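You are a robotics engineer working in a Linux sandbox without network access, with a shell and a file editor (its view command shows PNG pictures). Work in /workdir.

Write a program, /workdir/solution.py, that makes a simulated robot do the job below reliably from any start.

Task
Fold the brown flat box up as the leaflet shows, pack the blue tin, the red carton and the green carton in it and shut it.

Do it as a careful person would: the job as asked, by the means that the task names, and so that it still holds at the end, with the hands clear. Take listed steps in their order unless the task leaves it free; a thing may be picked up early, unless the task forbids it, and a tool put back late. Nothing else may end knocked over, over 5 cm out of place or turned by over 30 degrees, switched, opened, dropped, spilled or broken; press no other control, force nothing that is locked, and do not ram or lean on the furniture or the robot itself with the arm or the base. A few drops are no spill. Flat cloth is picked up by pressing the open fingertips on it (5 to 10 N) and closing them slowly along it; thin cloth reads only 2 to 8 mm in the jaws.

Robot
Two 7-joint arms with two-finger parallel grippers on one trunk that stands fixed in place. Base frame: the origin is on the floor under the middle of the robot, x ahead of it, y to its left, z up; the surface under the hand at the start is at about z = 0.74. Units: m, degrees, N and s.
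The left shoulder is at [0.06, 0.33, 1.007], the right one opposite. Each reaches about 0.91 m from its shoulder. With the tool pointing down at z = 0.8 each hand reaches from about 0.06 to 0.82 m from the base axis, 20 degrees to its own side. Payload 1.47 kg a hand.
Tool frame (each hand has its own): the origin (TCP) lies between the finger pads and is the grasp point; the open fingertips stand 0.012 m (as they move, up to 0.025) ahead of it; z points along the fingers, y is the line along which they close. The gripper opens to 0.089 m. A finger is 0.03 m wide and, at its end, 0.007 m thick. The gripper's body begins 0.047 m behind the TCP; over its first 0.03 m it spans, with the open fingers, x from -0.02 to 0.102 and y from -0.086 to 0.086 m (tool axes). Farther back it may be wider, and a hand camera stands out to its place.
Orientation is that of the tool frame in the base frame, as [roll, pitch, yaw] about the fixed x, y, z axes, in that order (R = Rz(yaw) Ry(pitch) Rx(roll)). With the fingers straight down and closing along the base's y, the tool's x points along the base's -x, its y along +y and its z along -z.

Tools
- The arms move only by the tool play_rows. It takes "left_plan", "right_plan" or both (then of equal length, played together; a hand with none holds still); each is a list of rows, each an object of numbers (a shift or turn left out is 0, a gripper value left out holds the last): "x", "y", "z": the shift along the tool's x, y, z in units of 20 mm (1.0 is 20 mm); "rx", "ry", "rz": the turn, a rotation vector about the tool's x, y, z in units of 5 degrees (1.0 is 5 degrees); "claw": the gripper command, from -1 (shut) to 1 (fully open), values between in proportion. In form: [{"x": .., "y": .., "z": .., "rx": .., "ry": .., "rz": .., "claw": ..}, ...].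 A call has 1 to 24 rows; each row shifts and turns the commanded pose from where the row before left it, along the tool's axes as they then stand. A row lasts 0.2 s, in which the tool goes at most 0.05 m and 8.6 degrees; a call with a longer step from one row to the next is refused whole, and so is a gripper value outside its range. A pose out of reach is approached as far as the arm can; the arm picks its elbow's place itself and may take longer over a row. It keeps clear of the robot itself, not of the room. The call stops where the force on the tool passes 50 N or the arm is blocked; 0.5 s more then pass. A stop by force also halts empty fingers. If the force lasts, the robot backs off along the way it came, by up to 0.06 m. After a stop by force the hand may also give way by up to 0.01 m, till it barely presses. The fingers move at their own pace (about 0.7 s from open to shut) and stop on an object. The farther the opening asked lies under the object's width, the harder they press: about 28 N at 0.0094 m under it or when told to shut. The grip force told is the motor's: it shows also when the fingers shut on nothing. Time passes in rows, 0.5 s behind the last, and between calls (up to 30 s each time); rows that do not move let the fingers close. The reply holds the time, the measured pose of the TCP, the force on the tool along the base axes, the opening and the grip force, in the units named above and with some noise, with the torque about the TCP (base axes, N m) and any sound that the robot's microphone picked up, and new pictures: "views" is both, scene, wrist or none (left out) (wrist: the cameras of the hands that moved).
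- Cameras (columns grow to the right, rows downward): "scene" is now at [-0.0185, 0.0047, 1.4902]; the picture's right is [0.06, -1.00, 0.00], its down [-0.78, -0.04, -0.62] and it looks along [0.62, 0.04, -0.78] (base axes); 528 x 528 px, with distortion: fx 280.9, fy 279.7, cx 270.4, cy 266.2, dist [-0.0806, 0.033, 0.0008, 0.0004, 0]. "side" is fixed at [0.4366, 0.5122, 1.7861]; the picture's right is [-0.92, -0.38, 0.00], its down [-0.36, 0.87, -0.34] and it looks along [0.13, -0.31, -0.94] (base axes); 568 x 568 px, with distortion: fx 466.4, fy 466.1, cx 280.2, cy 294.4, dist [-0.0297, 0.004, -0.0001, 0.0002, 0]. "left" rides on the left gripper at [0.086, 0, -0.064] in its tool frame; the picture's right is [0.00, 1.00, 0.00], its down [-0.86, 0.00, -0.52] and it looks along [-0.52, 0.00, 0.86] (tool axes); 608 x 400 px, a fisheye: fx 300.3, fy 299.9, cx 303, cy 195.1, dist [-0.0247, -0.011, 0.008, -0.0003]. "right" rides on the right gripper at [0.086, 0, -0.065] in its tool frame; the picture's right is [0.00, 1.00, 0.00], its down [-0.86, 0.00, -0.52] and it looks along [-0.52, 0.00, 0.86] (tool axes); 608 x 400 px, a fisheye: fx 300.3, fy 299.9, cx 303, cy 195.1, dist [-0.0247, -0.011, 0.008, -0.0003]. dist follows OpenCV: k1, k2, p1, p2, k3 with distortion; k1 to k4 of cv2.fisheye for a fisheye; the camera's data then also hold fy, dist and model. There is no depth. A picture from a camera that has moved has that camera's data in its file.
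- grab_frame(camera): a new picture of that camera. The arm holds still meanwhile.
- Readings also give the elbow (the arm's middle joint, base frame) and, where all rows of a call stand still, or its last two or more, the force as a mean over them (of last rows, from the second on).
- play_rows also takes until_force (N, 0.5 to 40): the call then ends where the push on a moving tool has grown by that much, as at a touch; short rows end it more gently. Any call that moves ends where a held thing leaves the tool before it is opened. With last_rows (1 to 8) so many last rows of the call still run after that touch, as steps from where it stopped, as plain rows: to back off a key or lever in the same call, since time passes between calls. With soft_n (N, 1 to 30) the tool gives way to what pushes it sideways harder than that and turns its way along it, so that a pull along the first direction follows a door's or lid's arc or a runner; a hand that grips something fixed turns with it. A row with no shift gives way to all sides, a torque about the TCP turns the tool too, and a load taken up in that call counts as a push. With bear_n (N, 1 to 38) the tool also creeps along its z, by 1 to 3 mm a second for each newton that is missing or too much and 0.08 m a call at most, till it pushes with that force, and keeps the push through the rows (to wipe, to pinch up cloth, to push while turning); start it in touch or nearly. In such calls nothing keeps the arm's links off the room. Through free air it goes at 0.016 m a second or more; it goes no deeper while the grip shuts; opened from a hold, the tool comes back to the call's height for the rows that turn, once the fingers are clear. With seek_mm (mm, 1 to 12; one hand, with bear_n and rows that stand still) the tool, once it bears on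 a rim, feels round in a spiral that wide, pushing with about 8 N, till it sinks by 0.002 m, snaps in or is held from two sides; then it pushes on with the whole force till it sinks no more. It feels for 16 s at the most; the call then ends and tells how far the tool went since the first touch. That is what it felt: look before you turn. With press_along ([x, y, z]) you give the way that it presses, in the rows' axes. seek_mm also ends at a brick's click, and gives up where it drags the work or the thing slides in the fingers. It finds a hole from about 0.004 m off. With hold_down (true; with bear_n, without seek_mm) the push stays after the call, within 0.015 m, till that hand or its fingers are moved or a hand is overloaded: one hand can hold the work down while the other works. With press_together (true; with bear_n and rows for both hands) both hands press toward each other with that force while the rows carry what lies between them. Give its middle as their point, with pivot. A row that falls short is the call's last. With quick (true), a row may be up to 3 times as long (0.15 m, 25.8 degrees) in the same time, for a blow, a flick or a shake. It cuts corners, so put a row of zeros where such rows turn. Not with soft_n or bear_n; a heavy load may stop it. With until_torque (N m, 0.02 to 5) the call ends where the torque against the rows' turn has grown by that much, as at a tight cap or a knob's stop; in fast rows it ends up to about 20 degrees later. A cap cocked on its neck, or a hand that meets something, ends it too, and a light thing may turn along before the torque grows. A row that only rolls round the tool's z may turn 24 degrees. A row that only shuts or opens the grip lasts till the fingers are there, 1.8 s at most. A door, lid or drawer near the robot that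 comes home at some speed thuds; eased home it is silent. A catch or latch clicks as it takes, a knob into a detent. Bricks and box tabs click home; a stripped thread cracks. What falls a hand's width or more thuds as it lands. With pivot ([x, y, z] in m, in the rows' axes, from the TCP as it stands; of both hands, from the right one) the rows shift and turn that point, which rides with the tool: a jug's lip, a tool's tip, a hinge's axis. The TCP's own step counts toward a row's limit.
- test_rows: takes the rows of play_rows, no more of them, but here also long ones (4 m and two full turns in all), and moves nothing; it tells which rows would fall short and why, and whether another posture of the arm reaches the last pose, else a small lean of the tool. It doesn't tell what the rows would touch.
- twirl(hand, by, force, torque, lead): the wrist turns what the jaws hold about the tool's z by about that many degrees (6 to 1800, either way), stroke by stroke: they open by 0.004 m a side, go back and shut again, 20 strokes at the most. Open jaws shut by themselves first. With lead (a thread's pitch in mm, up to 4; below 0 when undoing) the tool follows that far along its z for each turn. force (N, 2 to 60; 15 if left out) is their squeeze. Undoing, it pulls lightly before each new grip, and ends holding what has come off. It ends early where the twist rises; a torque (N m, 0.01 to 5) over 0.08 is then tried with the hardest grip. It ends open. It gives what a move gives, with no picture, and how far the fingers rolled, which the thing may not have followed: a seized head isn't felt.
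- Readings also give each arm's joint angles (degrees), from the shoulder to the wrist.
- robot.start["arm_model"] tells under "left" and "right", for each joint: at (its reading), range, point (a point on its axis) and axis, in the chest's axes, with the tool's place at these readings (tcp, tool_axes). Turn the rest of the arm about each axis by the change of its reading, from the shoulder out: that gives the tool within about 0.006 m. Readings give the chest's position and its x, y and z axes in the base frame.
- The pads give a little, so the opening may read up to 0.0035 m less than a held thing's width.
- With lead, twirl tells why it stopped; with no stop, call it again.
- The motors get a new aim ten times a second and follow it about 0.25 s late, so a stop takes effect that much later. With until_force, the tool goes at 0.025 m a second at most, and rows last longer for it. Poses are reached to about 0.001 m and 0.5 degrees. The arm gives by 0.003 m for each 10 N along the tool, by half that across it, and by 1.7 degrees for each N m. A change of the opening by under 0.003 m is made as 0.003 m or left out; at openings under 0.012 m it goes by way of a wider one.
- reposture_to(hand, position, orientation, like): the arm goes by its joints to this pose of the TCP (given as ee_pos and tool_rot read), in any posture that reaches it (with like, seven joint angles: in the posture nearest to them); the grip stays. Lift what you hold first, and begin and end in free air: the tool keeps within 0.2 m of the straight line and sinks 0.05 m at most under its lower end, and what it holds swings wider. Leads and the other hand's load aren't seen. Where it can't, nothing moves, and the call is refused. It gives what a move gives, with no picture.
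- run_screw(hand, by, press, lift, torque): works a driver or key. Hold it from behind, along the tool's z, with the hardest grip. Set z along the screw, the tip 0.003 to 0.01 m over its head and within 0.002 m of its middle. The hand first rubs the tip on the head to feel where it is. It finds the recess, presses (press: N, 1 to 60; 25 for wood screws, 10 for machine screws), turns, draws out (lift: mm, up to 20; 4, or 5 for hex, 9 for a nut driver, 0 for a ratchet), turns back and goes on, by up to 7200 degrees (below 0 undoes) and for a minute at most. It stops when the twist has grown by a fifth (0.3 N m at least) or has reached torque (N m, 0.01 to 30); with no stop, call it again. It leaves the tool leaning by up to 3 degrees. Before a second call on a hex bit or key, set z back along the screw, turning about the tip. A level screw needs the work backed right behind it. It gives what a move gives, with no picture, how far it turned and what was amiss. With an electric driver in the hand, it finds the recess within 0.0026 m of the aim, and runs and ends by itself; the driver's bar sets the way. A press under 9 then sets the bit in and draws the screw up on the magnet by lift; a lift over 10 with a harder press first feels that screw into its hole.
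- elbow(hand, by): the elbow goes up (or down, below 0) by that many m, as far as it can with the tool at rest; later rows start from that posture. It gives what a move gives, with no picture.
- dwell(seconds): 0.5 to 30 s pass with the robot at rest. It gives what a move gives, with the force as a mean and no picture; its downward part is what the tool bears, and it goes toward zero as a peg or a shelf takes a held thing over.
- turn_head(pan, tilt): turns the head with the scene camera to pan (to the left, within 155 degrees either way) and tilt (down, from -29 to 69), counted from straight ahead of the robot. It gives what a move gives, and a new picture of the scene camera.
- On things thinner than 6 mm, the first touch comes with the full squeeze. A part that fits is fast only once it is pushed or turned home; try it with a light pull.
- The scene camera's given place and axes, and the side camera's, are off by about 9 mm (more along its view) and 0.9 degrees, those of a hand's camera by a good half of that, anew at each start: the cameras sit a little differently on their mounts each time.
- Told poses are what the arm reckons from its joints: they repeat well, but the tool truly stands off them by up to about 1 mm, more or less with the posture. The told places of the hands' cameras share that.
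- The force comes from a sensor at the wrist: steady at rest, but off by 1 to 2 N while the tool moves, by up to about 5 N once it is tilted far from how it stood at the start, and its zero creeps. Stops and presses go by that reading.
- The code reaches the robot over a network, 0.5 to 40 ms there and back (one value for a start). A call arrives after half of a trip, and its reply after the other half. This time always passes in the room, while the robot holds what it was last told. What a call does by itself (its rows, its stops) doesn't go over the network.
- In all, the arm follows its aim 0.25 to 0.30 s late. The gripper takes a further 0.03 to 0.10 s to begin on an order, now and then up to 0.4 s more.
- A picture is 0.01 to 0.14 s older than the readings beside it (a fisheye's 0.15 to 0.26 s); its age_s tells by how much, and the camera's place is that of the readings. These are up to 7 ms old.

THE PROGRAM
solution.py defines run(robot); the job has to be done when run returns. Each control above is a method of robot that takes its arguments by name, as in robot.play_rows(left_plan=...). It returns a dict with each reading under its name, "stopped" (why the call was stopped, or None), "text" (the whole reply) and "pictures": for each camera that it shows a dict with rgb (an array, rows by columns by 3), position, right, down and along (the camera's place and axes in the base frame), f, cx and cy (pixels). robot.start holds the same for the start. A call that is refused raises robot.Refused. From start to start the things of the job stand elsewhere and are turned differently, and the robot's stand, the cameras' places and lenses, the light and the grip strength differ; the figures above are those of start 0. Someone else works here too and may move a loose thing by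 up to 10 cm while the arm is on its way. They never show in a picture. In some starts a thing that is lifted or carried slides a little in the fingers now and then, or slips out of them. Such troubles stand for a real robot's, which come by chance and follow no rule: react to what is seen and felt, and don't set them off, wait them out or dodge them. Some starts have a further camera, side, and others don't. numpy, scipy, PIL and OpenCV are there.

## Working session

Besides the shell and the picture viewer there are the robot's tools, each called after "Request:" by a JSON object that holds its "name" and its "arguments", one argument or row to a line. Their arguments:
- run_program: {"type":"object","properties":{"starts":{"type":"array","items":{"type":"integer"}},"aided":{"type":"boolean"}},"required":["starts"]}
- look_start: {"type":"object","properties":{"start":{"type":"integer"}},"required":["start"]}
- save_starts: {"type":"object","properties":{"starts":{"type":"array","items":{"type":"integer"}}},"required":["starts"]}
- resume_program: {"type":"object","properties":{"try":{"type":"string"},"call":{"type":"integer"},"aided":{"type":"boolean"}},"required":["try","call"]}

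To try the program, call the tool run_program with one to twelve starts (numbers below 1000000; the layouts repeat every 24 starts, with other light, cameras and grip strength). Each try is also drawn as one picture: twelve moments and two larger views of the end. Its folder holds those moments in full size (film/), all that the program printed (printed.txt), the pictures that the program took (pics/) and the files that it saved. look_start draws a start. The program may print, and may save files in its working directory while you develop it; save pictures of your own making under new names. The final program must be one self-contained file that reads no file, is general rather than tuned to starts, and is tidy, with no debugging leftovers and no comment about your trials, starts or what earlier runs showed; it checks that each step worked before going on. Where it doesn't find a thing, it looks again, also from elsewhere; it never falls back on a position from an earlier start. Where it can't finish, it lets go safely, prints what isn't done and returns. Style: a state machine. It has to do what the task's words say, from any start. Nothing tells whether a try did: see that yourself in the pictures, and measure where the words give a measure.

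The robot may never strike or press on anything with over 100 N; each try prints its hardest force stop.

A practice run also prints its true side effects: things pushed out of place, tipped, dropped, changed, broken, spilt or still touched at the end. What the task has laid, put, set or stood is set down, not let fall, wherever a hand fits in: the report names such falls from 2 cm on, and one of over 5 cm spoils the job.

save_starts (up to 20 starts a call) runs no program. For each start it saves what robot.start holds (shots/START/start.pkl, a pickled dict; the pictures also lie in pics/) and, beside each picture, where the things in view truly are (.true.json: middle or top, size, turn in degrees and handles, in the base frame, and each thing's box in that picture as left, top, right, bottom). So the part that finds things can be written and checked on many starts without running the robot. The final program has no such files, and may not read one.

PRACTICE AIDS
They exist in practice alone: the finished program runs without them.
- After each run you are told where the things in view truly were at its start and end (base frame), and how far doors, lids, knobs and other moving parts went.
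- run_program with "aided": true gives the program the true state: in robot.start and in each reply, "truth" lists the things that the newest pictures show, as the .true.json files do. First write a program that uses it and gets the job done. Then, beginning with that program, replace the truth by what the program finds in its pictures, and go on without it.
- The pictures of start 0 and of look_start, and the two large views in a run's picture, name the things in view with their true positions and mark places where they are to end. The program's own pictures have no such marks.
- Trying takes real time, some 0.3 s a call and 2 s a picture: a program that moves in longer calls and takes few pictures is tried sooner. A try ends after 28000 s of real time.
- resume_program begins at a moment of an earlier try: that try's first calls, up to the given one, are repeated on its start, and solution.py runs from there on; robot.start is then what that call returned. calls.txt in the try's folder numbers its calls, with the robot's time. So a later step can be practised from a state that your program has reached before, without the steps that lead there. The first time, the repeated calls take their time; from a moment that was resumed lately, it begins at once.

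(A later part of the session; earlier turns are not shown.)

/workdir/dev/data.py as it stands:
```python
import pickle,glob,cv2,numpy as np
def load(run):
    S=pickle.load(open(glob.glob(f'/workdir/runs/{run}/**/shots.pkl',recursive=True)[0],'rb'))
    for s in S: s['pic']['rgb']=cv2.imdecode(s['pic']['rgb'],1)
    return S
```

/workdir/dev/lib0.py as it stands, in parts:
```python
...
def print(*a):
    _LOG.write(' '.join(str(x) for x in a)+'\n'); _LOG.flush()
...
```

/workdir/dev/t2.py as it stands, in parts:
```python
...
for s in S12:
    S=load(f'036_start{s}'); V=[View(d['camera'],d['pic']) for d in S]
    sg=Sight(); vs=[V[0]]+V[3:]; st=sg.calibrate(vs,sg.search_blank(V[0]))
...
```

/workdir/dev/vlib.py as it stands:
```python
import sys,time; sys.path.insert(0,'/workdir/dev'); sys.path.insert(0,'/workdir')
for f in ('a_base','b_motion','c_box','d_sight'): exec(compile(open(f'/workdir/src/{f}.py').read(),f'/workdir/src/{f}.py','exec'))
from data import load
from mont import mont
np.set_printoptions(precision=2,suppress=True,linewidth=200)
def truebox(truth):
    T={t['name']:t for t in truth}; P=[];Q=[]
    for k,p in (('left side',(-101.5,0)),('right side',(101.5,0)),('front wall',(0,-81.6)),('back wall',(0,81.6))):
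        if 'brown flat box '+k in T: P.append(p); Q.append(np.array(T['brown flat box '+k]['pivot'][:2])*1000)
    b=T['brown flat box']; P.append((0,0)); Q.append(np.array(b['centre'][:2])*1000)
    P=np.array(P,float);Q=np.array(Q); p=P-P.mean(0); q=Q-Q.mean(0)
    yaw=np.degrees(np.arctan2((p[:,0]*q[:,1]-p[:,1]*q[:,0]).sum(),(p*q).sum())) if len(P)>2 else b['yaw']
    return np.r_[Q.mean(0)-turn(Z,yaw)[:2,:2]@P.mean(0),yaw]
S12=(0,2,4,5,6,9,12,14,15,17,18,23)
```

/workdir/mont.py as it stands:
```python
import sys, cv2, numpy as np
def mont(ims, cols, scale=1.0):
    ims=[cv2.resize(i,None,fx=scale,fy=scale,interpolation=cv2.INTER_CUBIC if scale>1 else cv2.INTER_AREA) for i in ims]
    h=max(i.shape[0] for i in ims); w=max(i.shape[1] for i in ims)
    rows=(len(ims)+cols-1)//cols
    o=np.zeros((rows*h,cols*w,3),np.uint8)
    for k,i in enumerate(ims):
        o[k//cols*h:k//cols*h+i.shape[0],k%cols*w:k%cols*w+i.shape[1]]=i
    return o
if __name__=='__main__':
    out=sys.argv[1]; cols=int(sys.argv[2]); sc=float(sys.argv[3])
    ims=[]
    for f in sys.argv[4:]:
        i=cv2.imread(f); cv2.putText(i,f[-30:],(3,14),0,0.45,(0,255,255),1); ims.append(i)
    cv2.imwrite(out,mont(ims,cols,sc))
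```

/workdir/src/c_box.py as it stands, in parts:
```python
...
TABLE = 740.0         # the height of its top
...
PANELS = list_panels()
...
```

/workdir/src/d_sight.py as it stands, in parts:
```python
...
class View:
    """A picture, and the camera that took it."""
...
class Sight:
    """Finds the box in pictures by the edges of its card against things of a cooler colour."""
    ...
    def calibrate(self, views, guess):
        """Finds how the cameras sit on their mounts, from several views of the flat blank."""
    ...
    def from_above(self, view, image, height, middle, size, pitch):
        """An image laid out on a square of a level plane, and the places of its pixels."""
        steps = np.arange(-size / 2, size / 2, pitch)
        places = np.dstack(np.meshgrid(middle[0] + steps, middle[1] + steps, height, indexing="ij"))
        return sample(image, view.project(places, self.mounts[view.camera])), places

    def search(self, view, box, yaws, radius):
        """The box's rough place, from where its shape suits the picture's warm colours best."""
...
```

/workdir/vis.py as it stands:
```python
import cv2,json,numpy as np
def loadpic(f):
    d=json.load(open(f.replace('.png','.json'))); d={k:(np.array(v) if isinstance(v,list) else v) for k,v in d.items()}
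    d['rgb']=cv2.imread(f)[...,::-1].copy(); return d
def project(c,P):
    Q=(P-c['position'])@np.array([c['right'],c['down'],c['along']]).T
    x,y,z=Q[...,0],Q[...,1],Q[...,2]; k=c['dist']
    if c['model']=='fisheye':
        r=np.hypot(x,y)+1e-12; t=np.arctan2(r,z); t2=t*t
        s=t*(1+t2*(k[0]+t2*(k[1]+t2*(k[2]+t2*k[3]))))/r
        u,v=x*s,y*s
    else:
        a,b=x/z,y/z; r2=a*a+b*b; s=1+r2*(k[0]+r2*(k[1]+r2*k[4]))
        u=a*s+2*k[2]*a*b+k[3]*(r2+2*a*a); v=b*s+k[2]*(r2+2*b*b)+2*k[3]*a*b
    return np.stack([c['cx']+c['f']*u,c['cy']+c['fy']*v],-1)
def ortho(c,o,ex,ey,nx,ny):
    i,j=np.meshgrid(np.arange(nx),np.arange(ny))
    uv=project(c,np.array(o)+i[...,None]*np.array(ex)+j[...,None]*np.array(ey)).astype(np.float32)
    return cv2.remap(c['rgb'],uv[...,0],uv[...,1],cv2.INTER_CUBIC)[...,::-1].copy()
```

```bash
cd /workdir && cat dev/e2.py dev/e3.py
```

```text
def lid_frame(back, lid=0):
    return shift(0, HINGE_Y, 1.5) @ turn(X, back) @ shift(0, WALL, 0) @ turn(X, lid)

def axes(x, z):
    return frame(np.column_stack([x, np.cross(z, x), z]))

class Job:
    def __init__(self, robot):
        self.body = Body(robot); self.L, self.R = self.body.left, self.body.right
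        note_truth(robot.start); self.locate()
        self.table = 740
    def locate(self):
        self.box = D.box = true_box(); log('box', self.box[:3,3], round(heading(self.box[:,0]),1))
    def at(self, point, attitude, spot=(0, 0, TIP)):
        return self.box @ place(point, attitude, spot)
    def pic(self, c):
        if c == 'all': self.body.call('play_rows', left_plan=[{}], right_plan=[{}], views='both')
        else: self.body.call('grab_frame', camera=c)
    def park(self, hand, point, camera):
        hand.travel(self.at(point, pointing(camera)), self.table + 120)
    def hold(self, hand, spot, attitude, force, brace=(0, 0), z=3):
        hand.travel(self.at((*spot, z + 12), attitude), self.table + 120, opening=0)
        if not hand.move([self.at((*spot, z - 7), attitude)], step=3, until_force=3):
            raise Trouble('no floor')
        self.body.call('play_rows', **{hand.side + '_plan': [{}] * 4}, bear_n=force, hold_down=True, press_along=(-hand.pose[2, :3]).tolist())
    def let_go(self, hand):
        hand.aim = hand.pose
        hand.move([shift(0, 0, 25) @ hand.pose], step=8)
    def raise_panel(self, hand, out, hinge, length, along, camera, squeeze, first, top):
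        att = pointing(camera); out = level(out)
        spot = (-FINGER * np.sign(level(camera) @ out), 0, TIP)
        def at(d, z): return self.at(out * (hinge + d) + along + z * Z, att, spot)
        hand.travel(at(length + 5, 6), self.table + 110, opening=0)
        zero = hand.force[2]
        for z in (-2, -4, -6):
            hand.move([at(length + 5, z)], step=4)
            if hand.force[2] - zero > 1: break
        z0 = hand.pose[2, 3] - TIP - self.table + 0.3
        def arc(a): return at((length - squeeze) * cos(a), z0 + (length - squeeze / 2) * sin(a))
        hand.move([arc(0)], step=4)
        hand.move([arc(a) for a in np.linspace(0, first, 12)[1:]])
        z = 0.8 + (length - squeeze / 2) * sin(first)
        hand.move([at(length * cos(first) + 8, z), at(length + 5, z), at(length + 5, 3)], step=max(8, length / 8))
        def push(a): return at(length * cos(a) + 1.5 * sin(a) - 2 * cos(a), np.clip(length * sin(a) - 10, 3, top))
        hand.move([push(a) for a in range(10, 91, 5)], step=20)
    def fold_side(self, hand, s, y0, y1):
        att, spot = pointing(180), (FINGER * s, 0, TIP)
        self.raise_panel(hand, 90 - 90 * s, HINGE_X, WALL, y0 * Y, 180, 11, 55, 36)
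        def at(x, y, z): return self.at((s * x, y, z), att, spot)
        def over(a): return at(HINGE_X + 38 * cos(a) + 1.5 * sin(a), y1, 1.5 + 38 * sin(a) - 1.5 * cos(a))
        hand.move([at(103, y1, 36)] + [over(a) for a in (100, 110, 120, 130, 139)], step=15)
        self.body.wait(6)
        hand.move([over(a) for a in (120, 105, 90)] + [at(125, y1, 38)])
    def drag(self, hand, target):
        grip = place((-HINGE_X, 0, 20), pointing(90))
        hand.travel(self.box @ shift(-4, 0, 0) @ grip, self.table + 110, opening=45)
        hand.grip(0)
        self.locate()
        hand.move([target @ np.linalg.inv(self.box) @ hand.aim], step=15, spin=4)
        hand.grip(40)
        self.locate()
    def fold_ear(self, hand, s, e, camera, lean, top=145):
        att = turn(Y, 5 * s) @ pointing(camera, lean, 90 * e)
        def at(a, back=0):
            d = np.array([-s * sin(a), e * cos(a), 0]); n = np.array([s * cos(a), e * sin(a), 0])
            m = np.clip(3 * n @ att[:3, :3], -1, 1)
            return self.at(np.array([s * 104, e * 78.2, 20]) + 38 * d + (1.5 + back) * n, att, (-15 * m[0], -11 * m[1], TIP - 5))
        hand.travel(at(0, 24), self.table + 90, opening=0)
        hand.move([at(a) for a in (0, 15, 30, 45, 60, 75, 90, 105, 120, 135, top - 8, top)])
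        self.body.wait(5)
        hand.move([at(a) for a in (145, 130, 110, 90, 70)])
    def need(self, **k):
        for n, (lo, hi) in k.items():
            if not lo <= D.ang.get(n, 0) <= hi: raise Trouble(f'{n} is {D.ang.get(n, 0)}')
    def raise_front(self, hand):
        self.raise_panel(hand, -90, HINGE_Y, 102, 0 * X, -90, 8, 42, 82)
        def at(y, z): return self.at((0, y, z), pointing(-90), (-FINGER, 0, TIP))
        hand.move([at(-120, 82), at(-175, 90)], step=15)
        self.need(FW=(30, 60))
    def bend_front(self, hand):
        def at(f, b, tip):
            return self.box @ folding('wall top', {'front wall': f, 'wall top': b}) @ place((0, tip, 1.5), axes(X, Y))
        hand.travel(at(40, 0, -196), self.table + 110, opening=30)
        hand.move([at(40, 0, -127)], step=20)
        hand.grip(0)
        hand.move([at(40 - b * 0.34, b, -127) for b in range(8, 49, 8)])
        hand.move([at(28, 36, -127)])
        hand.grip(12)
        hand.move([at(28, 36, -154)], step=15)
        hand.grip(0)
        hand.move([at(40 - b * 0.34, b, -154) for b in range(44, 81, 9)])
        hand.move([at(40 - b * 0.34, b, -154) for b in range(88, 113, 8)])
        self.body.wait(5)
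        hand.move([at((112 - b) * 0.8, b, -154) for b in range(104, 63, -8)])
        hand.grip(30)
        hand.move([at(40, 64, -200)], step=15)
    def roll_front(self, hand):
        L = self.L
        def jaws(*k):
            span = np.subtract(k[2:], k[:2]); w = np.linalg.norm(span)
            return self.at((0, *k[:2]), pointing(0, heading(span), -90), (0, w / 2, tip_ahead(w))), w
        hand.travel(jaws(-170, 25, -126, 101)[0], self.table + 100, opening=88)
        hand.move([jaws(-125, 20, -81, 96)[0]], step=10)
        hand.move([jaws(-82, 27, -38, 103)[0]], step=6)
        keys = np.array([(-82, 27, -38, 103), (-82, 27, -49, 78)])
        path, ws = zip(*[jaws(*k) for k in np.linspace(*keys, 8)[1:]])
        def go(goal, w=None):
            for _ in range(3):
                try: return hand.move([goal], step=5, spin=5, openings=[w])
                except Trouble as e: log('again')
        hand.move(list(path), step=2, spin=3, openings=ws)
        for k in [(-82, 22, -47, 58), (-82, 20, -48, 40), (-82.5, 20, -56, 28), (-83, 19, -65, 20)]:
            goal, w = jaws(*k)
            go(shift(0, 0, -4) @ goal)
            go(hand.aim, w)
            log('   goal', carry(np.linalg.inv(self.box) @ goal, (0, 0, tip_ahead(w))), round(w))
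        go(jaws(-83, 17, -70, 17)[0])
        go(hand.aim, 0)
        self.pic('left')
        go(hand.aim, 25)
        self.need(WT=(70, 110), IW=(70,110))
        hand.grip(0)
    def raise_back(self, hand):
        self.raise_panel(hand, 90, HINGE_Y, 241, 0 * X, 90, 5, 50, 227)
        def at(y, z): return self.at((0, y, z), pointing(90), (-FINGER, 0, TIP))
        hand.move([at(50, 222)], step=15)
        self.body.wait(4)
        hand.move([at(82, 227), at(150, 215), at(215, 185), at(290, 160)], step=20)
    def fold_wing(self, hand, s):
        b0, l0 = D.ang.get('BW', 0), D.ang.get('LID', 0)
        def at(phi, back=0):
            k = np.clip((phi - 70) / 55, 0, 1); m = np.clip(phi / 60, 0, 1); tau = 6 + 29 * k
            w = s * X * cos(phi) + Z * sin(phi); z = -(Y * cos(tau) + w * sin(tau))
            lid = lid_frame(b0 + m * (max(b0, 52) - b0), l0)
            return self.box @ lid @ place(s * 97.2 * X + (27 + 5 * k) * w + (122 - 8 * k + back) * Y, axes(Y * sin(tau) - w * cos(tau), z))
        hand.travel(at(0, 50), self.table + 250, opening=60)
        hand.move([at(0)], step=15)
        hand.grip(0)
        hand.move([at(p) for p in range(7, 71, 7)])
        hand.move([at(p) for p in range(75, 137, 5)])
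        self.body.wait(6)
        hand.move([at(p) for p in range(128, 75, -7)])
        hand.grip(30)
        hand.move([at(79, 60)], step=15)
    def fold_flap(self, hand):
        b0, l0 = D.ang.get('BW', 0), D.ang.get('LID', 0)
        def at(phi, b, back=0):
            f = Y * cos(phi) + Z * sin(phi)
            return self.box @ lid_frame(b, l0) @ place(153 * Y + (16 + back) * f + 55 * X, axes(X, -f))
        hand.travel(at(0, b0, 45), self.table + 250, opening=60)
        hand.move([at(0, b0)], step=15)
        hand.grip(0)
        def low(phi): return max(10 - l0, b0 - phi / 2)
        hand.move([at(p, low(p)) for p in range(7, 92, 7)])
        hand.move([at(p, low(p)) for p in range(95, 144, 6)])
        self.body.wait(6)
        hand.move([at(p, low(143) + (143 - p) * 0.3) for p in range(136, 83, -7)])
        hand.grip(30)
        hand.move([at(87, low(143) + 17, 60)], step=15)
    def pack(self, hand, name, xy):
        t = D.G[name]; w, h = 1000 * t['size'][1], 1000 * t['size'][2]
        cam = wrap(2 * t['yaw']) / 2
        top = np.array(t['centre']) * 1000 + Z * h / 2
        pick = place(top - 11 * Z, pointing(cam), (0, 0, tip_ahead(w)))
        hand.travel(shift(0, 0, 25) @ pick, self.table + 100, opening=w + 16)
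        hand.move([pick], step=10)
        hand.grip(w - 7)
        put = self.at((*xy, 3 + h - 11), pointing(0), (0, 0, tip_ahead(w)))
        hand.travel(shift(0, 0, 5) @ put, self.table + 85)
        hand.move([shift(0, 0, -3) @ put], step=3, until_force=2)
        hand.grip(w + 5)
        hand.move([shift(0, 0, 60) @ put], step=20)
    def shut(self, L, R):
        R.grip(0)
        att = pointing(-90, 35, -90); edge = (-FINGER, 0, TIP)
        R.travel(self.at((0, -69, 72), att, edge), self.table + 120)
        R.move([self.at((0, -69, 52), att, edge)], step=3, until_force=3)
        R.move([shift(0, 0, -4) @ R.aim])
        att = pointing(90, 25, 90)
        def at(y, z): return self.at((0, y, z), att, edge)
        L.travel(at(300, 35), self.table + 230, opening=0)
        L.move([at(200, 100), at(83, 140)], step=15)
        def arc(t, u): return at(HINGE_Y - u * sin(t) + 1.5 * cos(t), 49.5 + u * cos(t) + 1.5 * sin(t))
        L.move([arc(t, 90) for t in range(5, 31, 5)])
        L.move([arc(t, 90) for t in range(35, 61, 5)])
        self.pic('right')
        L.move([arc(t, 90) for t in range(63, 73, 3)])
        L.move([arc(t, 90) for t in range(75, 82, 3)])
        L.move([arc(t, 90) for t in (84,)])
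        self.pic('right')
        R.move([self.box @ shift(0, -30, 25) @ np.linalg.inv(self.box) @ R.aim], step=10)
        L.move([arc(t, 90) for t in (87, 90)])
        L.move([shift(0, 0, -6) @ L.aim], step=2)
        self.body.wait(8)
        self.let_go(L)
        self.body.wait(5)
        self.pic('right'); self.pic('left')


STEPS = """
j.hold(L, (30, 15), pointing(-45, 25, 45), 32, (2, 0))
j.fold_side(R, -1, 10, -35); j.let_go(L); j.park(L, (60, 220, 130), 0)
j.drag(R, shift(440, 210, 740) @ turn(Z, 4))
j.hold(R, (-25, -25), pointing(-85, 20, 230), 32, (-2, 0))
j.fold_side(L, 1, -25, 35); j.locate(); j.need(RS=(70, 90))
j.fold_ear(L, 1, 1, 90, 15); j.fold_ear(L, -1, 1, 0, 33)
j.park(L, (0, 160, 120), 60); j.let_go(R); j.park(R, (-100, -170, 120), 0); j.locate()
j.hold(L, (0, 45), pointing(-30, 25, 90), 26, (0, 2))
j.fold_ear(R, 1, -1, -90, 15); j.fold_ear(R, -1, -1, -90, 15); j.locate()
j.raise_front(R)
j.bend_front(R)
j.roll_front(R)
j.let_go(L); j.park(L, (0, 260, 120), 60); j.locate(); R.move([shift(440, 105, 740) @ np.linalg.inv(j.box) @ R.aim], step=15, spin=4); j.locate()
j.pic('scene'); j.raise_back(L)
j.fold_wing(L, -1)
j.fold_wing(L, 1)
j.fold_flap(L); j.park(L, (0, 300, 230), 60)
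R.grip(30); R.move([shift(0, 0, 70) @ R.aim]); j.locate()
j.pack(R, 'blue tin', (0, 36)); j.pack(R, 'red carton', (-36, -31)); j.pack(R, 'green carton', (52, -31)); j.locate()
j.shut(L, R)
""".strip().split('\n')
FIRST = 10
def run(robot):
    j = Job(robot); L, R = j.L, j.R
    for h in (L, R):
        if h.force[2] > 10: j.body.call('play_rows', **{h.side + '_plan': [{}] * 3}, bear_n=24, hold_down=True, press_along=(-h.pose[2, :3]).tolist())
    D.G = {'blue tin': dict(centre=[0.43, -0.228, 0.7555], size=[0.124, 0.056, 0.019], yaw=-11), 'red carton': dict(centre=[0.449, -0.146, 0.756], size=[0.096, 0.046, 0.02], yaw=-16), 'green carton': dict(centre=[0.467, -0.07, 0.755], size=[0.062, 0.042, 0.018], yaw=-16)}
    try:
        for i, s in list(enumerate(STEPS))[FIRST:]:
            log('== step', i, s[:40]); exec(s)
            if np.linalg.norm(true_box()[:2, 3] - j.box[:2, 3]) > 25: raise Trouble('box moved')
    except Exception as e:
        log('TROUBLE', repr(e), L.read('joint angles'), R.read('joint angles'))
    log(D.ang, round(time.time() - _T0))


def lid_frame(back, lid=0):
    return shift(0, HINGE_Y, 1.5) @ turn(X, back) @ shift(0, WALL, 0) @ turn(X, lid)

def axes(x, z):
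    return frame(np.column_stack([x, np.cross(z, x), z]))

class Job:
    def __init__(self, robot):
        self.body = Body(robot); self.L, self.R = self.body.left, self.body.right
        note_truth(robot.start); self.locate()
        self.table = 740
    def locate(self):
        self.box = D.box = true_box(); log('box', self.box[:3,3], round(heading(self.box[:,0]),1))
    def at(self, point, attitude, spot=(0, 0, TIP)):
        return self.box @ place(point, attitude, spot)
    def pic(self, c):
        if c == 'all': self.body.call('play_rows', left_plan=[{}], right_plan=[{}], views='both')
        else: self.body.call('grab_frame', camera=c)
    def park(self, hand, point, camera):
        hand.travel(self.at(point, pointing(camera)), self.table + 120)
    def hold(self, hand, spot, attitude, force, brace=(0, 0), z=3):
        hand.travel(self.at((*spot, z + 12), attitude), self.table + 120, opening=0)
        if not hand.move([self.at((*spot, z - 7), attitude)], step=3, until_force=3):
            raise Trouble('no floor')
        self.body.call('play_rows', **{hand.side + '_plan': [{}] * 4}, bear_n=force, hold_down=True, press_along=(-hand.pose[2, :3]).tolist())
    def let_go(self, hand):
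        hand.aim = hand.pose
        hand.move([shift(0, 0, 25) @ hand.pose], step=8)
    def raise_panel(self, hand, out, hinge, length, along, camera, squeeze, first, top):
        att = pointing(camera); out = level(out)
        spot = (-FINGER * np.sign(level(camera) @ out), 0, TIP)
        def at(d, z): return self.at(out * (hinge + d) + along + z * Z, att, spot)
        hand.travel(at(length + 5, 6), self.table + 110, opening=0)
        zero = hand.force[2]
        for z in (-2, -4, -6):
            hand.move([at(length + 5, z)], step=4)
            if hand.force[2] - zero > 1: break
        z0 = hand.pose[2, 3] - TIP - self.table + 0.3
        def arc(a): return at((length - squeeze) * cos(a), z0 + (length - squeeze / 2) * sin(a))
        hand.move([arc(0)], step=4)
        hand.move([arc(a) for a in np.linspace(0, first, 12)[1:]])
        z = 0.8 + (length - squeeze / 2) * sin(first)
        hand.move([at(length * cos(first) + 8, z), at(length + 5, z), at(length + 5, 3)], step=max(8, length / 8))
        def push(a): return at(length * cos(a) + 1.5 * sin(a) - 2 * cos(a), np.clip(length * sin(a) - 10, 3, top))
        hand.move([push(a) for a in range(10, 91, 5)], step=20)
    def fold_side(self, hand, s, y0, y1):
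        att, spot = pointing(180), (FINGER * s, 0, TIP)
        self.raise_panel(hand, 90 - 90 * s, HINGE_X, WALL, y0 * Y, 180, 11, 55, 36)
        def at(x, y, z): return self.at((s * x, y, z), att, spot)
        def over(a): return at(HINGE_X + 38 * cos(a) + 1.5 * sin(a), y1, 1.5 + 38 * sin(a) - 1.5 * cos(a))
        hand.move([at(103, y1, 36)] + [over(a) for a in (100, 110, 120, 130, 139)], step=15)
        self.body.wait(6)
        hand.move([over(a) for a in (120, 105, 90)] + [at(125, y1, 38)])
    def drag(self, hand, target):
        grip = place((-HINGE_X, 0, 20), pointing(90))
        hand.travel(self.box @ shift(-4, 0, 0) @ grip, self.table + 110, opening=45)
        hand.grip(0)
        self.locate()
        hand.move([target @ np.linalg.inv(self.box) @ hand.aim], step=15, spin=4)
        hand.grip(40)
        self.locate()
    def fold_ear(self, hand, s, e, camera, lean, top=145):
        att = turn(Y, 5 * s) @ pointing(camera, lean, 90 * e)
        def at(a, back=0):
            d = np.array([-s * sin(a), e * cos(a), 0]); n = np.array([s * cos(a), e * sin(a), 0])
            m = np.clip(3 * n @ att[:3, :3], -1, 1)
            return self.at(np.array([s * 104, e * 78.2, 20]) + 38 * d + (1.5 + back) * n, att, (-15 * m[0], -11 * m[1], TIP - 5))
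        hand.travel(at(0, 24), self.table + 90, opening=0)
        hand.move([at(a) for a in (0, 15, 30, 45, 60, 75, 90, 105, 120, 135, top - 8, top)])
        self.body.wait(5)
        hand.move([at(a) for a in (145, 130, 110, 90, 70)])
    def need(self, **k):
        for n, (lo, hi) in k.items():
            if not lo <= D.ang.get(n, 0) <= hi: raise Trouble(f'{n} is {D.ang.get(n, 0)}')
    def raise_front(self, hand):
        self.raise_panel(hand, -90, HINGE_Y, 102, 0 * X, -90, 8, 42, 82)
        def at(y, z): return self.at((0, y, z), pointing(-90), (-FINGER, 0, TIP))
        hand.move([at(-120, 82), at(-175, 90)], step=15)
        self.need(FW=(30, 60))
    def bend_front(self, hand):
        def at(f, b, tip):
            return self.box @ folding('wall top', {'front wall': f, 'wall top': b}) @ place((0, tip, 1.5), axes(X, Y))
        hand.travel(at(40, 0, -196), self.table + 110, opening=30)
        hand.move([at(40, 0, -127)], step=20)
        hand.grip(0)
        hand.move([at(40 - b * 0.34, b, -127) for b in range(8, 49, 8)])
        hand.move([at(28, 36, -127)])
        hand.grip(12)
        hand.move([at(28, 36, -154)], step=15)
        hand.grip(0)
        hand.move([at(40 - b * 0.34, b, -154) for b in range(44, 81, 9)])
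        hand.move([at(40 - b * 0.34, b, -154) for b in range(88, 113, 8)])
        self.body.wait(5)
        hand.move([at((112 - b) * 0.8, b, -154) for b in range(104, 63, -8)])
        hand.grip(30)
        hand.move([at(40, 64, -200)], step=15)
    def roll_front(self, hand):
        L = self.L
        def jaws(*k):
            span = np.subtract(k[2:], k[:2]); w = np.linalg.norm(span)
            return self.at((0, *k[:2]), pointing(0, heading(span), -90), (0, w / 2, tip_ahead(w))), w
        hand.travel(jaws(-170, 25, -126, 101)[0], self.table + 100, opening=88)
        hand.move([jaws(-125, 20, -81, 96)[0]], step=10)
        hand.move([jaws(-82, 27, -38, 103)[0]], step=6)
        keys = np.array([(-82, 27, -38, 103), (-82, 27, -49, 78)])
        path, ws = zip(*[jaws(*k) for k in np.linspace(*keys, 8)[1:]])
        def go(goal, w=None):
            for _ in range(3):
                try: return hand.move([goal], step=5, spin=5, openings=[w])
                except Trouble as e: log('again')
        hand.move(list(path), step=2, spin=3, openings=ws)
        for k in [(-82, 22, -47, 58), (-82, 20, -48, 40), (-82.5, 20, -56, 28), (-83, 19, -65, 20)]:
            goal, w = jaws(*k)
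            go(shift(0, 0, -4) @ goal)
            go(hand.aim, w)
            log('   goal', carry(np.linalg.inv(self.box) @ goal, (0, 0, tip_ahead(w))), round(w))
        go(jaws(-83, 17, -70, 17)[0])
        go(hand.aim, 0)
        self.pic('left')
        go(hand.aim, 25)
        self.need(WT=(70, 110), IW=(70,110))
        hand.grip(0)
    def raise_back(self, hand):
        self.raise_panel(hand, 90, HINGE_Y, 241, 0 * X, 90, 5, 50, 227)
        def at(y, z): return self.at((0, y, z), pointing(90), (-FINGER, 0, TIP))
        hand.move([at(50, 222)], step=15)
        self.body.wait(4)
        hand.move([at(82, 227), at(150, 215), at(215, 185), at(290, 160)], step=20)
    def fold_wing(self, hand, s):
        b0, l0 = D.ang.get('BW', 0), D.ang.get('LID', 0)
        def at(phi, back=0):
            k = np.clip((phi - 70) / 55, 0, 1); m = np.clip(phi / 60, 0, 1); tau = 6 + 29 * k
            w = s * X * cos(phi) + Z * sin(phi); z = -(Y * cos(tau) + w * sin(tau))
            lid = lid_frame(b0 + m * (max(b0, 52) - b0), l0)
            return self.box @ lid @ place(s * 97.2 * X + (27 + 5 * k) * w + (122 - 8 * k + back) * Y, axes(Y * sin(tau) - w * cos(tau), z))
        hand.travel(at(0, 50), self.table + 250, opening=60)
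        hand.move([at(0)], step=15)
        hand.grip(0)
        hand.move([at(p) for p in range(7, 71, 7)])
        hand.move([at(p) for p in range(75, 137, 5)])
        self.body.wait(6)
        hand.move([at(p) for p in range(128, 75, -7)])
        hand.grip(30)
        hand.move([at(79, 60)], step=15)
    def flatten_wing(self, hand, s):
        b0, l0 = D.ang.get('BW', 0), D.ang.get('LID', 0)
        att, spot = pointing(0), (-FINGER * s, 0, TIP)
        def at(a, k, out=0):
            lid = lid_frame(b0 * k, l0 * k)
            return self.at(carry(lid, (s * (WING_X + out + 31 * cos(a) + 1.5 * sin(a)), 85, 31 * sin(a) - 1.5 * cos(a))), att, spot)
        hand.travel(at(78, 1, 12), self.table + 150, opening=0)
        hand.move([at(90, 1), at(105, 0.7), at(120, 0.3), at(135, 0), at(148, 0, -2), at(160, 0, -3)], step=8)
        self.body.wait(5)
        hand.move([at(135, 0), at(110, 0.5), at(90, 1), at(78, 1, 8)], step=15)
    def fold_flap(self, hand):
        b0, l0 = D.ang.get('BW', 0), D.ang.get('LID', 0)
        def at(phi, b, back=0):
            f = Y * cos(phi) + Z * sin(phi)
            return self.box @ lid_frame(b, l0) @ place(153 * Y + (16 + back) * f + 55 * X, axes(X, -f))
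        hand.travel(at(0, b0, 45), self.table + 250, opening=60)
        hand.move([at(0, b0)], step=15)
        hand.grip(0)
        def low(phi): return max(10 - l0, b0 - phi / 2)
        hand.move([at(p, low(p)) for p in range(7, 92, 7)])
        hand.move([at(p, low(p)) for p in range(95, 144, 6)])
        self.body.wait(6)
        hand.move([at(p, low(143) + (143 - p) * 0.3) for p in range(136, 83, -7)])
        hand.grip(30)
        hand.move([at(87, low(143) + 17, 60)], step=15)
    def pack(self, hand, name, xy):
        t = D.G[name]; w, h = 1000 * t['size'][1], 1000 * t['size'][2]
        cam = wrap(2 * t['yaw']) / 2
        top = np.array(t['centre']) * 1000 + Z * h / 2
        pick = place(top - 11 * Z, pointing(cam), (0, 0, tip_ahead(w)))
        hand.travel(shift(0, 0, 25) @ pick, self.table + 100, opening=w + 16)
        hand.move([pick], step=10)
        hand.grip(w - 7)
        put = self.at((*xy, 3 + h - 11), pointing(0), (0, 0, tip_ahead(w)))
        hand.travel(shift(0, 0, 5) @ put, self.table + 85)
        hand.move([shift(0, 0, -3) @ put], step=3, until_force=2)
        hand.grip(w + 5)
        hand.move([shift(0, 0, 60) @ put], step=20)
    def sweep(self, hand):
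        def at(y, z, lean): return self.at((0, y, z), pointing(90, lean, 90), (-FINGER, 0, TIP))
        def arc(a, r, lean): return at(HINGE_Y + r * cos(a), 1.5 + r * sin(a), lean)
        hand.travel(at(305, 26, 40), self.table + 200, opening=0)
        hand.move([at(270, 26, 40), arc(12, 176, 40), arc(25, 174, 40), arc(40, 170, 35)], step=15)
        hand.move([arc(55, 165, 30), arc(70, 160, 25), arc(85, 150, 25)], step=15)
        hand.move([arc(88, 110, 25)], step=15)
        hand.move([arc(86, 75, 25)], step=15)
        hand.move([at(84, 44, 25)], step=10)
        self.body.wait(6)
        hand.move([at(100, 44, 30), at(135, 45, 35), at(200, 80, 35)], step=15)
    def finish(self, L, R):
        edge = (-FINGER, 0, TIP)
        def at(y, z, lean=25): return self.at((0, y, z), pointing(90, lean, 90), edge)
        def arc(t, u): return at(HINGE_Y - u * sin(t) + 1.5 * cos(t), 49.5 + u * cos(t) + 1.5 * sin(t))
        R.move([shift(0, 0, 3) @ R.aim, self.at((0, -69, 58), pointing(-90, 8, -90), edge)], step=5, spin=5)
        for t in (70, 75):
            if L.move([arc(t, 85)], until_force=10): raise Trouble('jam')
        self.pic('all')
        R.move([self.box @ shift(0, -40, 25) @ np.linalg.inv(self.box) @ R.aim], step=10)
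        for t in (80, 84, 87): L.move([arc(t, 85)])
        self.body.wait(8)
        L.move([at(0, 70)], step=5)
        L.move([at(0, 100)], step=15)
        self.body.wait(2)
        self.body.wait(10)
        L.travel(self.at((-150, 200, 120), pointing(90, 10, 120)), self.table + 120)
        self.body.wait(20)
        self.pic('all')
    def shut(self, L, R):
        R.grip(0)
        att = pointing(-90, 35, -90); edge = (-FINGER, 0, TIP)
        R.travel(self.at((0, -69, 72), att, edge), self.table + 120)
        R.move([self.at((0, -69, 52), att, edge)], step=3, until_force=3)
        R.move([shift(0, 0, -4) @ R.aim])
        def at(y, z, lean=25): return self.at((0, y, z), pointing(90, lean, 90), edge)
        L.move([at(140, 110, 35), at(110, 125, 30), at(83, 130)], step=15); self.pic('all')
        def arc(t, u): return at(HINGE_Y - u * sin(t) + 1.5 * cos(t), 49.5 + u * cos(t) + 1.5 * sin(t))
        L.move([arc(t, 85) for t in range(5, 31, 5)])
        for t in (40, 50, 60, 70, 75, 80, 84):
            if L.move([arc(t, 85)], until_force=10): raise Trouble('jam')
        self.pic('all')
        R.move([self.box @ shift(0, -30, 25) @ np.linalg.inv(self.box) @ R.aim], step=10)
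        L.move([arc(t, 85) for t in (87, 90)])
        L.move([shift(0, 0, -6) @ L.aim], step=2)
        self.body.wait(8)
        self.let_go(L)
        self.body.wait(5)
        self.pic('all')


STEPS = """
j.finish(L, R)
""".strip().split('\n')
FIRST = 0
def run(robot):
    j = Job(robot); L, R = j.L, j.R
    for h in (L, R):
        if 0: j.body.call('play_rows', **{h.side + '_plan': [{}] * 3}, bear_n=24, hold_down=True, press_along=(-h.pose[2, :3]).tolist())
    D.G = {'blue tin': dict(centre=[0.43, -0.228, 0.7555], size=[0.124, 0.056, 0.019], yaw=-11), 'red carton': dict(centre=[0.449, -0.146, 0.756], size=[0.096, 0.046, 0.02], yaw=-16), 'green carton': dict(centre=[0.467, -0.07, 0.755], size=[0.062, 0.042, 0.018], yaw=-16)}
    try:
        for i, s in list(enumerate(STEPS))[FIRST:]:
            log('== step', i, s[:40]); exec(s)
            if np.linalg.norm(true_box()[:2, 3] - j.box[:2, 3]) > 25: raise Trouble('box moved')
    except Exception as e:
        log('TROUBLE', repr(e), L.read('joint angles'), R.read('joint angles'))
    log(D.ang, round(time.time() - _T0))
```

View /workdir/start0/pics/000_scene.png

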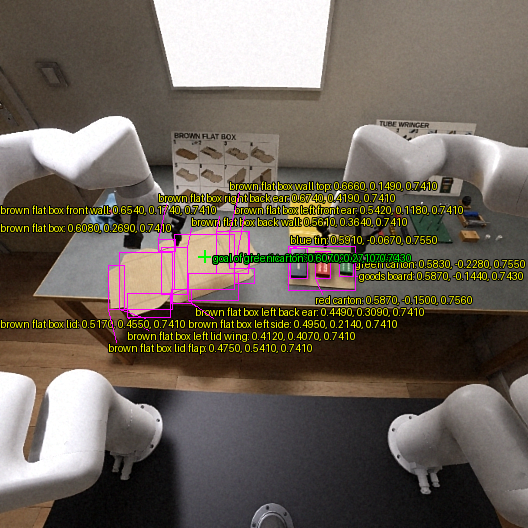

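```bash
cd /workdir && cat > dev/t3.py <<'E'
from vlib import *
ims=[]
import pickle
out={}
for s in S12:
    S=load(f'036_start{s}'); V=[View(d['camera'],d['pic']) for d in S]; tb=truebox(S[0]['truth'])
    t=time.time(); sg=Sight(); g=sg.search(V[0],dict(dict.fromkeys(PANELS,0.),x=500,y=150,yaw=0),range(-180,180,3),650); t1=time.time()-t
    st=sg.calibrate([V[0]]+V[3:],g)
    print(s,np.array([st['x'],st['y'],st['yaw']])-tb,round(t1,1),round(time.time()-t,1))
    out[s]=(st,sg.mounts)
    im,pl=sg.from_above(V[0],V[0].colour,TABLE,(500,100),1100,3)
    im=np.uint8(im[::-1,::-1,::-1]).copy()[80:340]
    cv2.putText(im,str(s),(5,20),0,0.7,(0,0,255),2)
    ims.append(im)
pickle.dump(out,open('v/cal.pkl','wb'))
cv2.imwrite('v/a.png',np.vstack([np.hstack(ims[i*4:i*4+4]) for i in range(3)]))
E
python3 dev/t3.py
```

```text
0 [-0.74  0.8  -0.3 ] 0.3 0.7
2 [ 295.97 -386.03   61.21] 0.3 0.7
4 [-0.95  0.43  0.52] 0.3 0.7
5 [-0.77  1.35  0.88] 0.3 0.8
6 [0.89 1.84 0.25] 0.3 0.8
9 [-0.31  1.18  0.24] 0.3 0.8
12 [0.78 0.45 0.11] 0.3 0.8
14 [-1.3  -0.17 -0.57] 0.3 0.7
15 [-0.34  0.59  0.  ] 0.3 0.7
17 [ 0.39  1.15 -0.04] 0.3 0.7
18 [-0.66  0.02 -0.28] 0.3 0.7
23 [0.44 0.24 0.5 ] 0.3 0.6
```

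View /workdir/v/a.png

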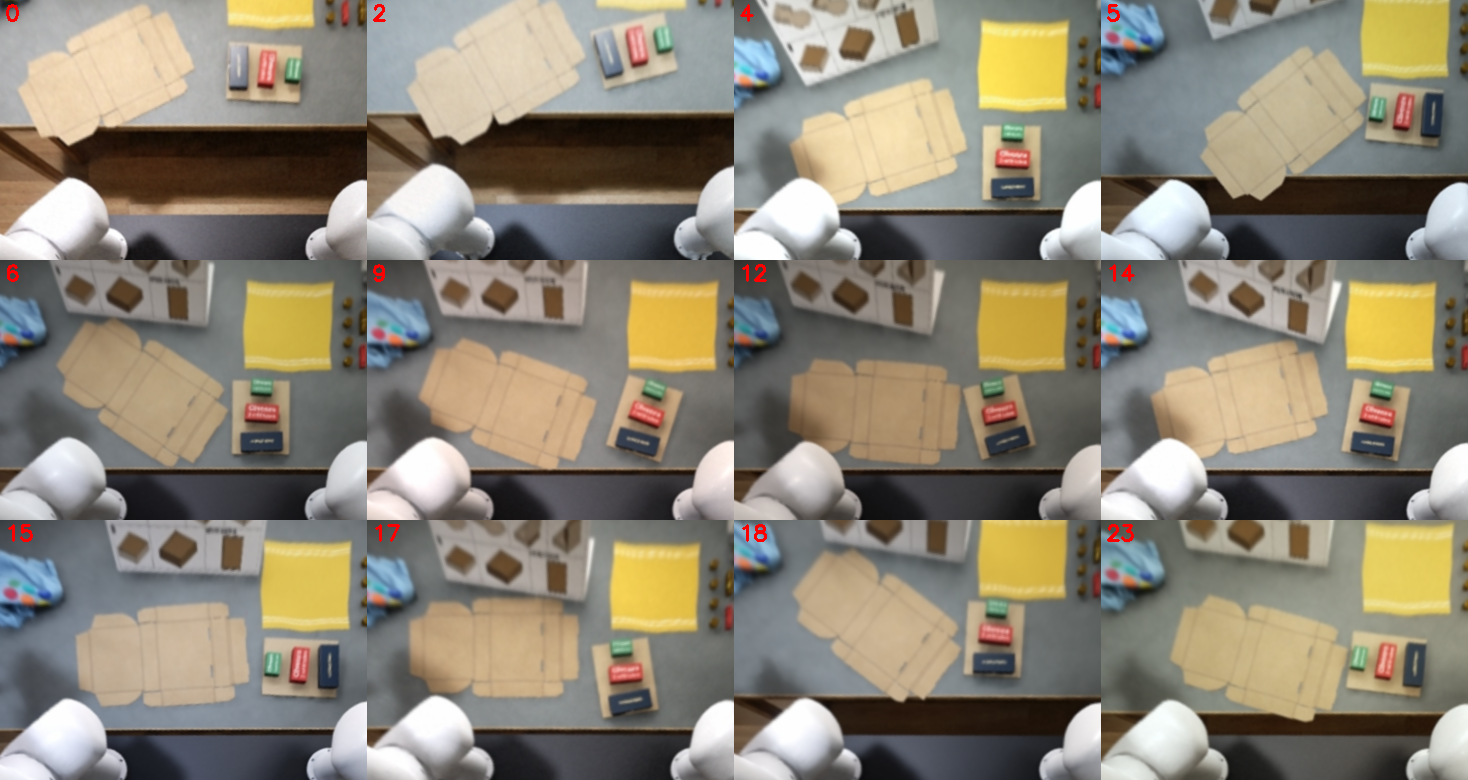

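```bash
cd /workdir && cat > dev/t4.py <<'E'
from vlib import *
from vis import loadpic
import json
ims=[]
for s in (2,0,4,18):
    S=load(f'036_start{s}'); v=View('scene',S[0]['pic']); sg=Sight()
    w,pl=sg.from_above(v,v.warmth,TABLE,(500,150),2080,6)
    table=np.percentile(w[np.linalg.norm(pl[..., :2] - (550, 100), axis=2) < 350], 25)
    card = np.clip(np.minimum(w - table - 0.02, table + 0.28 - w) / 0.06, 0, 1)
    tb=truebox(S[0]['truth']); i=np.unravel_index(np.linalg.norm(pl[...,:2]-tb[:2],axis=2).argmin(),w.shape)
    print(s,table,w[i])
    ims.append(np.vstack([np.uint8(np.clip(w*500+100,0,255))[::-1,::-1],np.uint8(card*255)[::-1,::-1]]))
cv2.imwrite('v/a.png',np.hstack(ims))
E
python3 dev/t4.py
```

```text
2 0.009374086 0.056864712
0 0.01458756 0.08469063
4 -0.007131689 0.10092095
18 0.00788577 0.103413746
```

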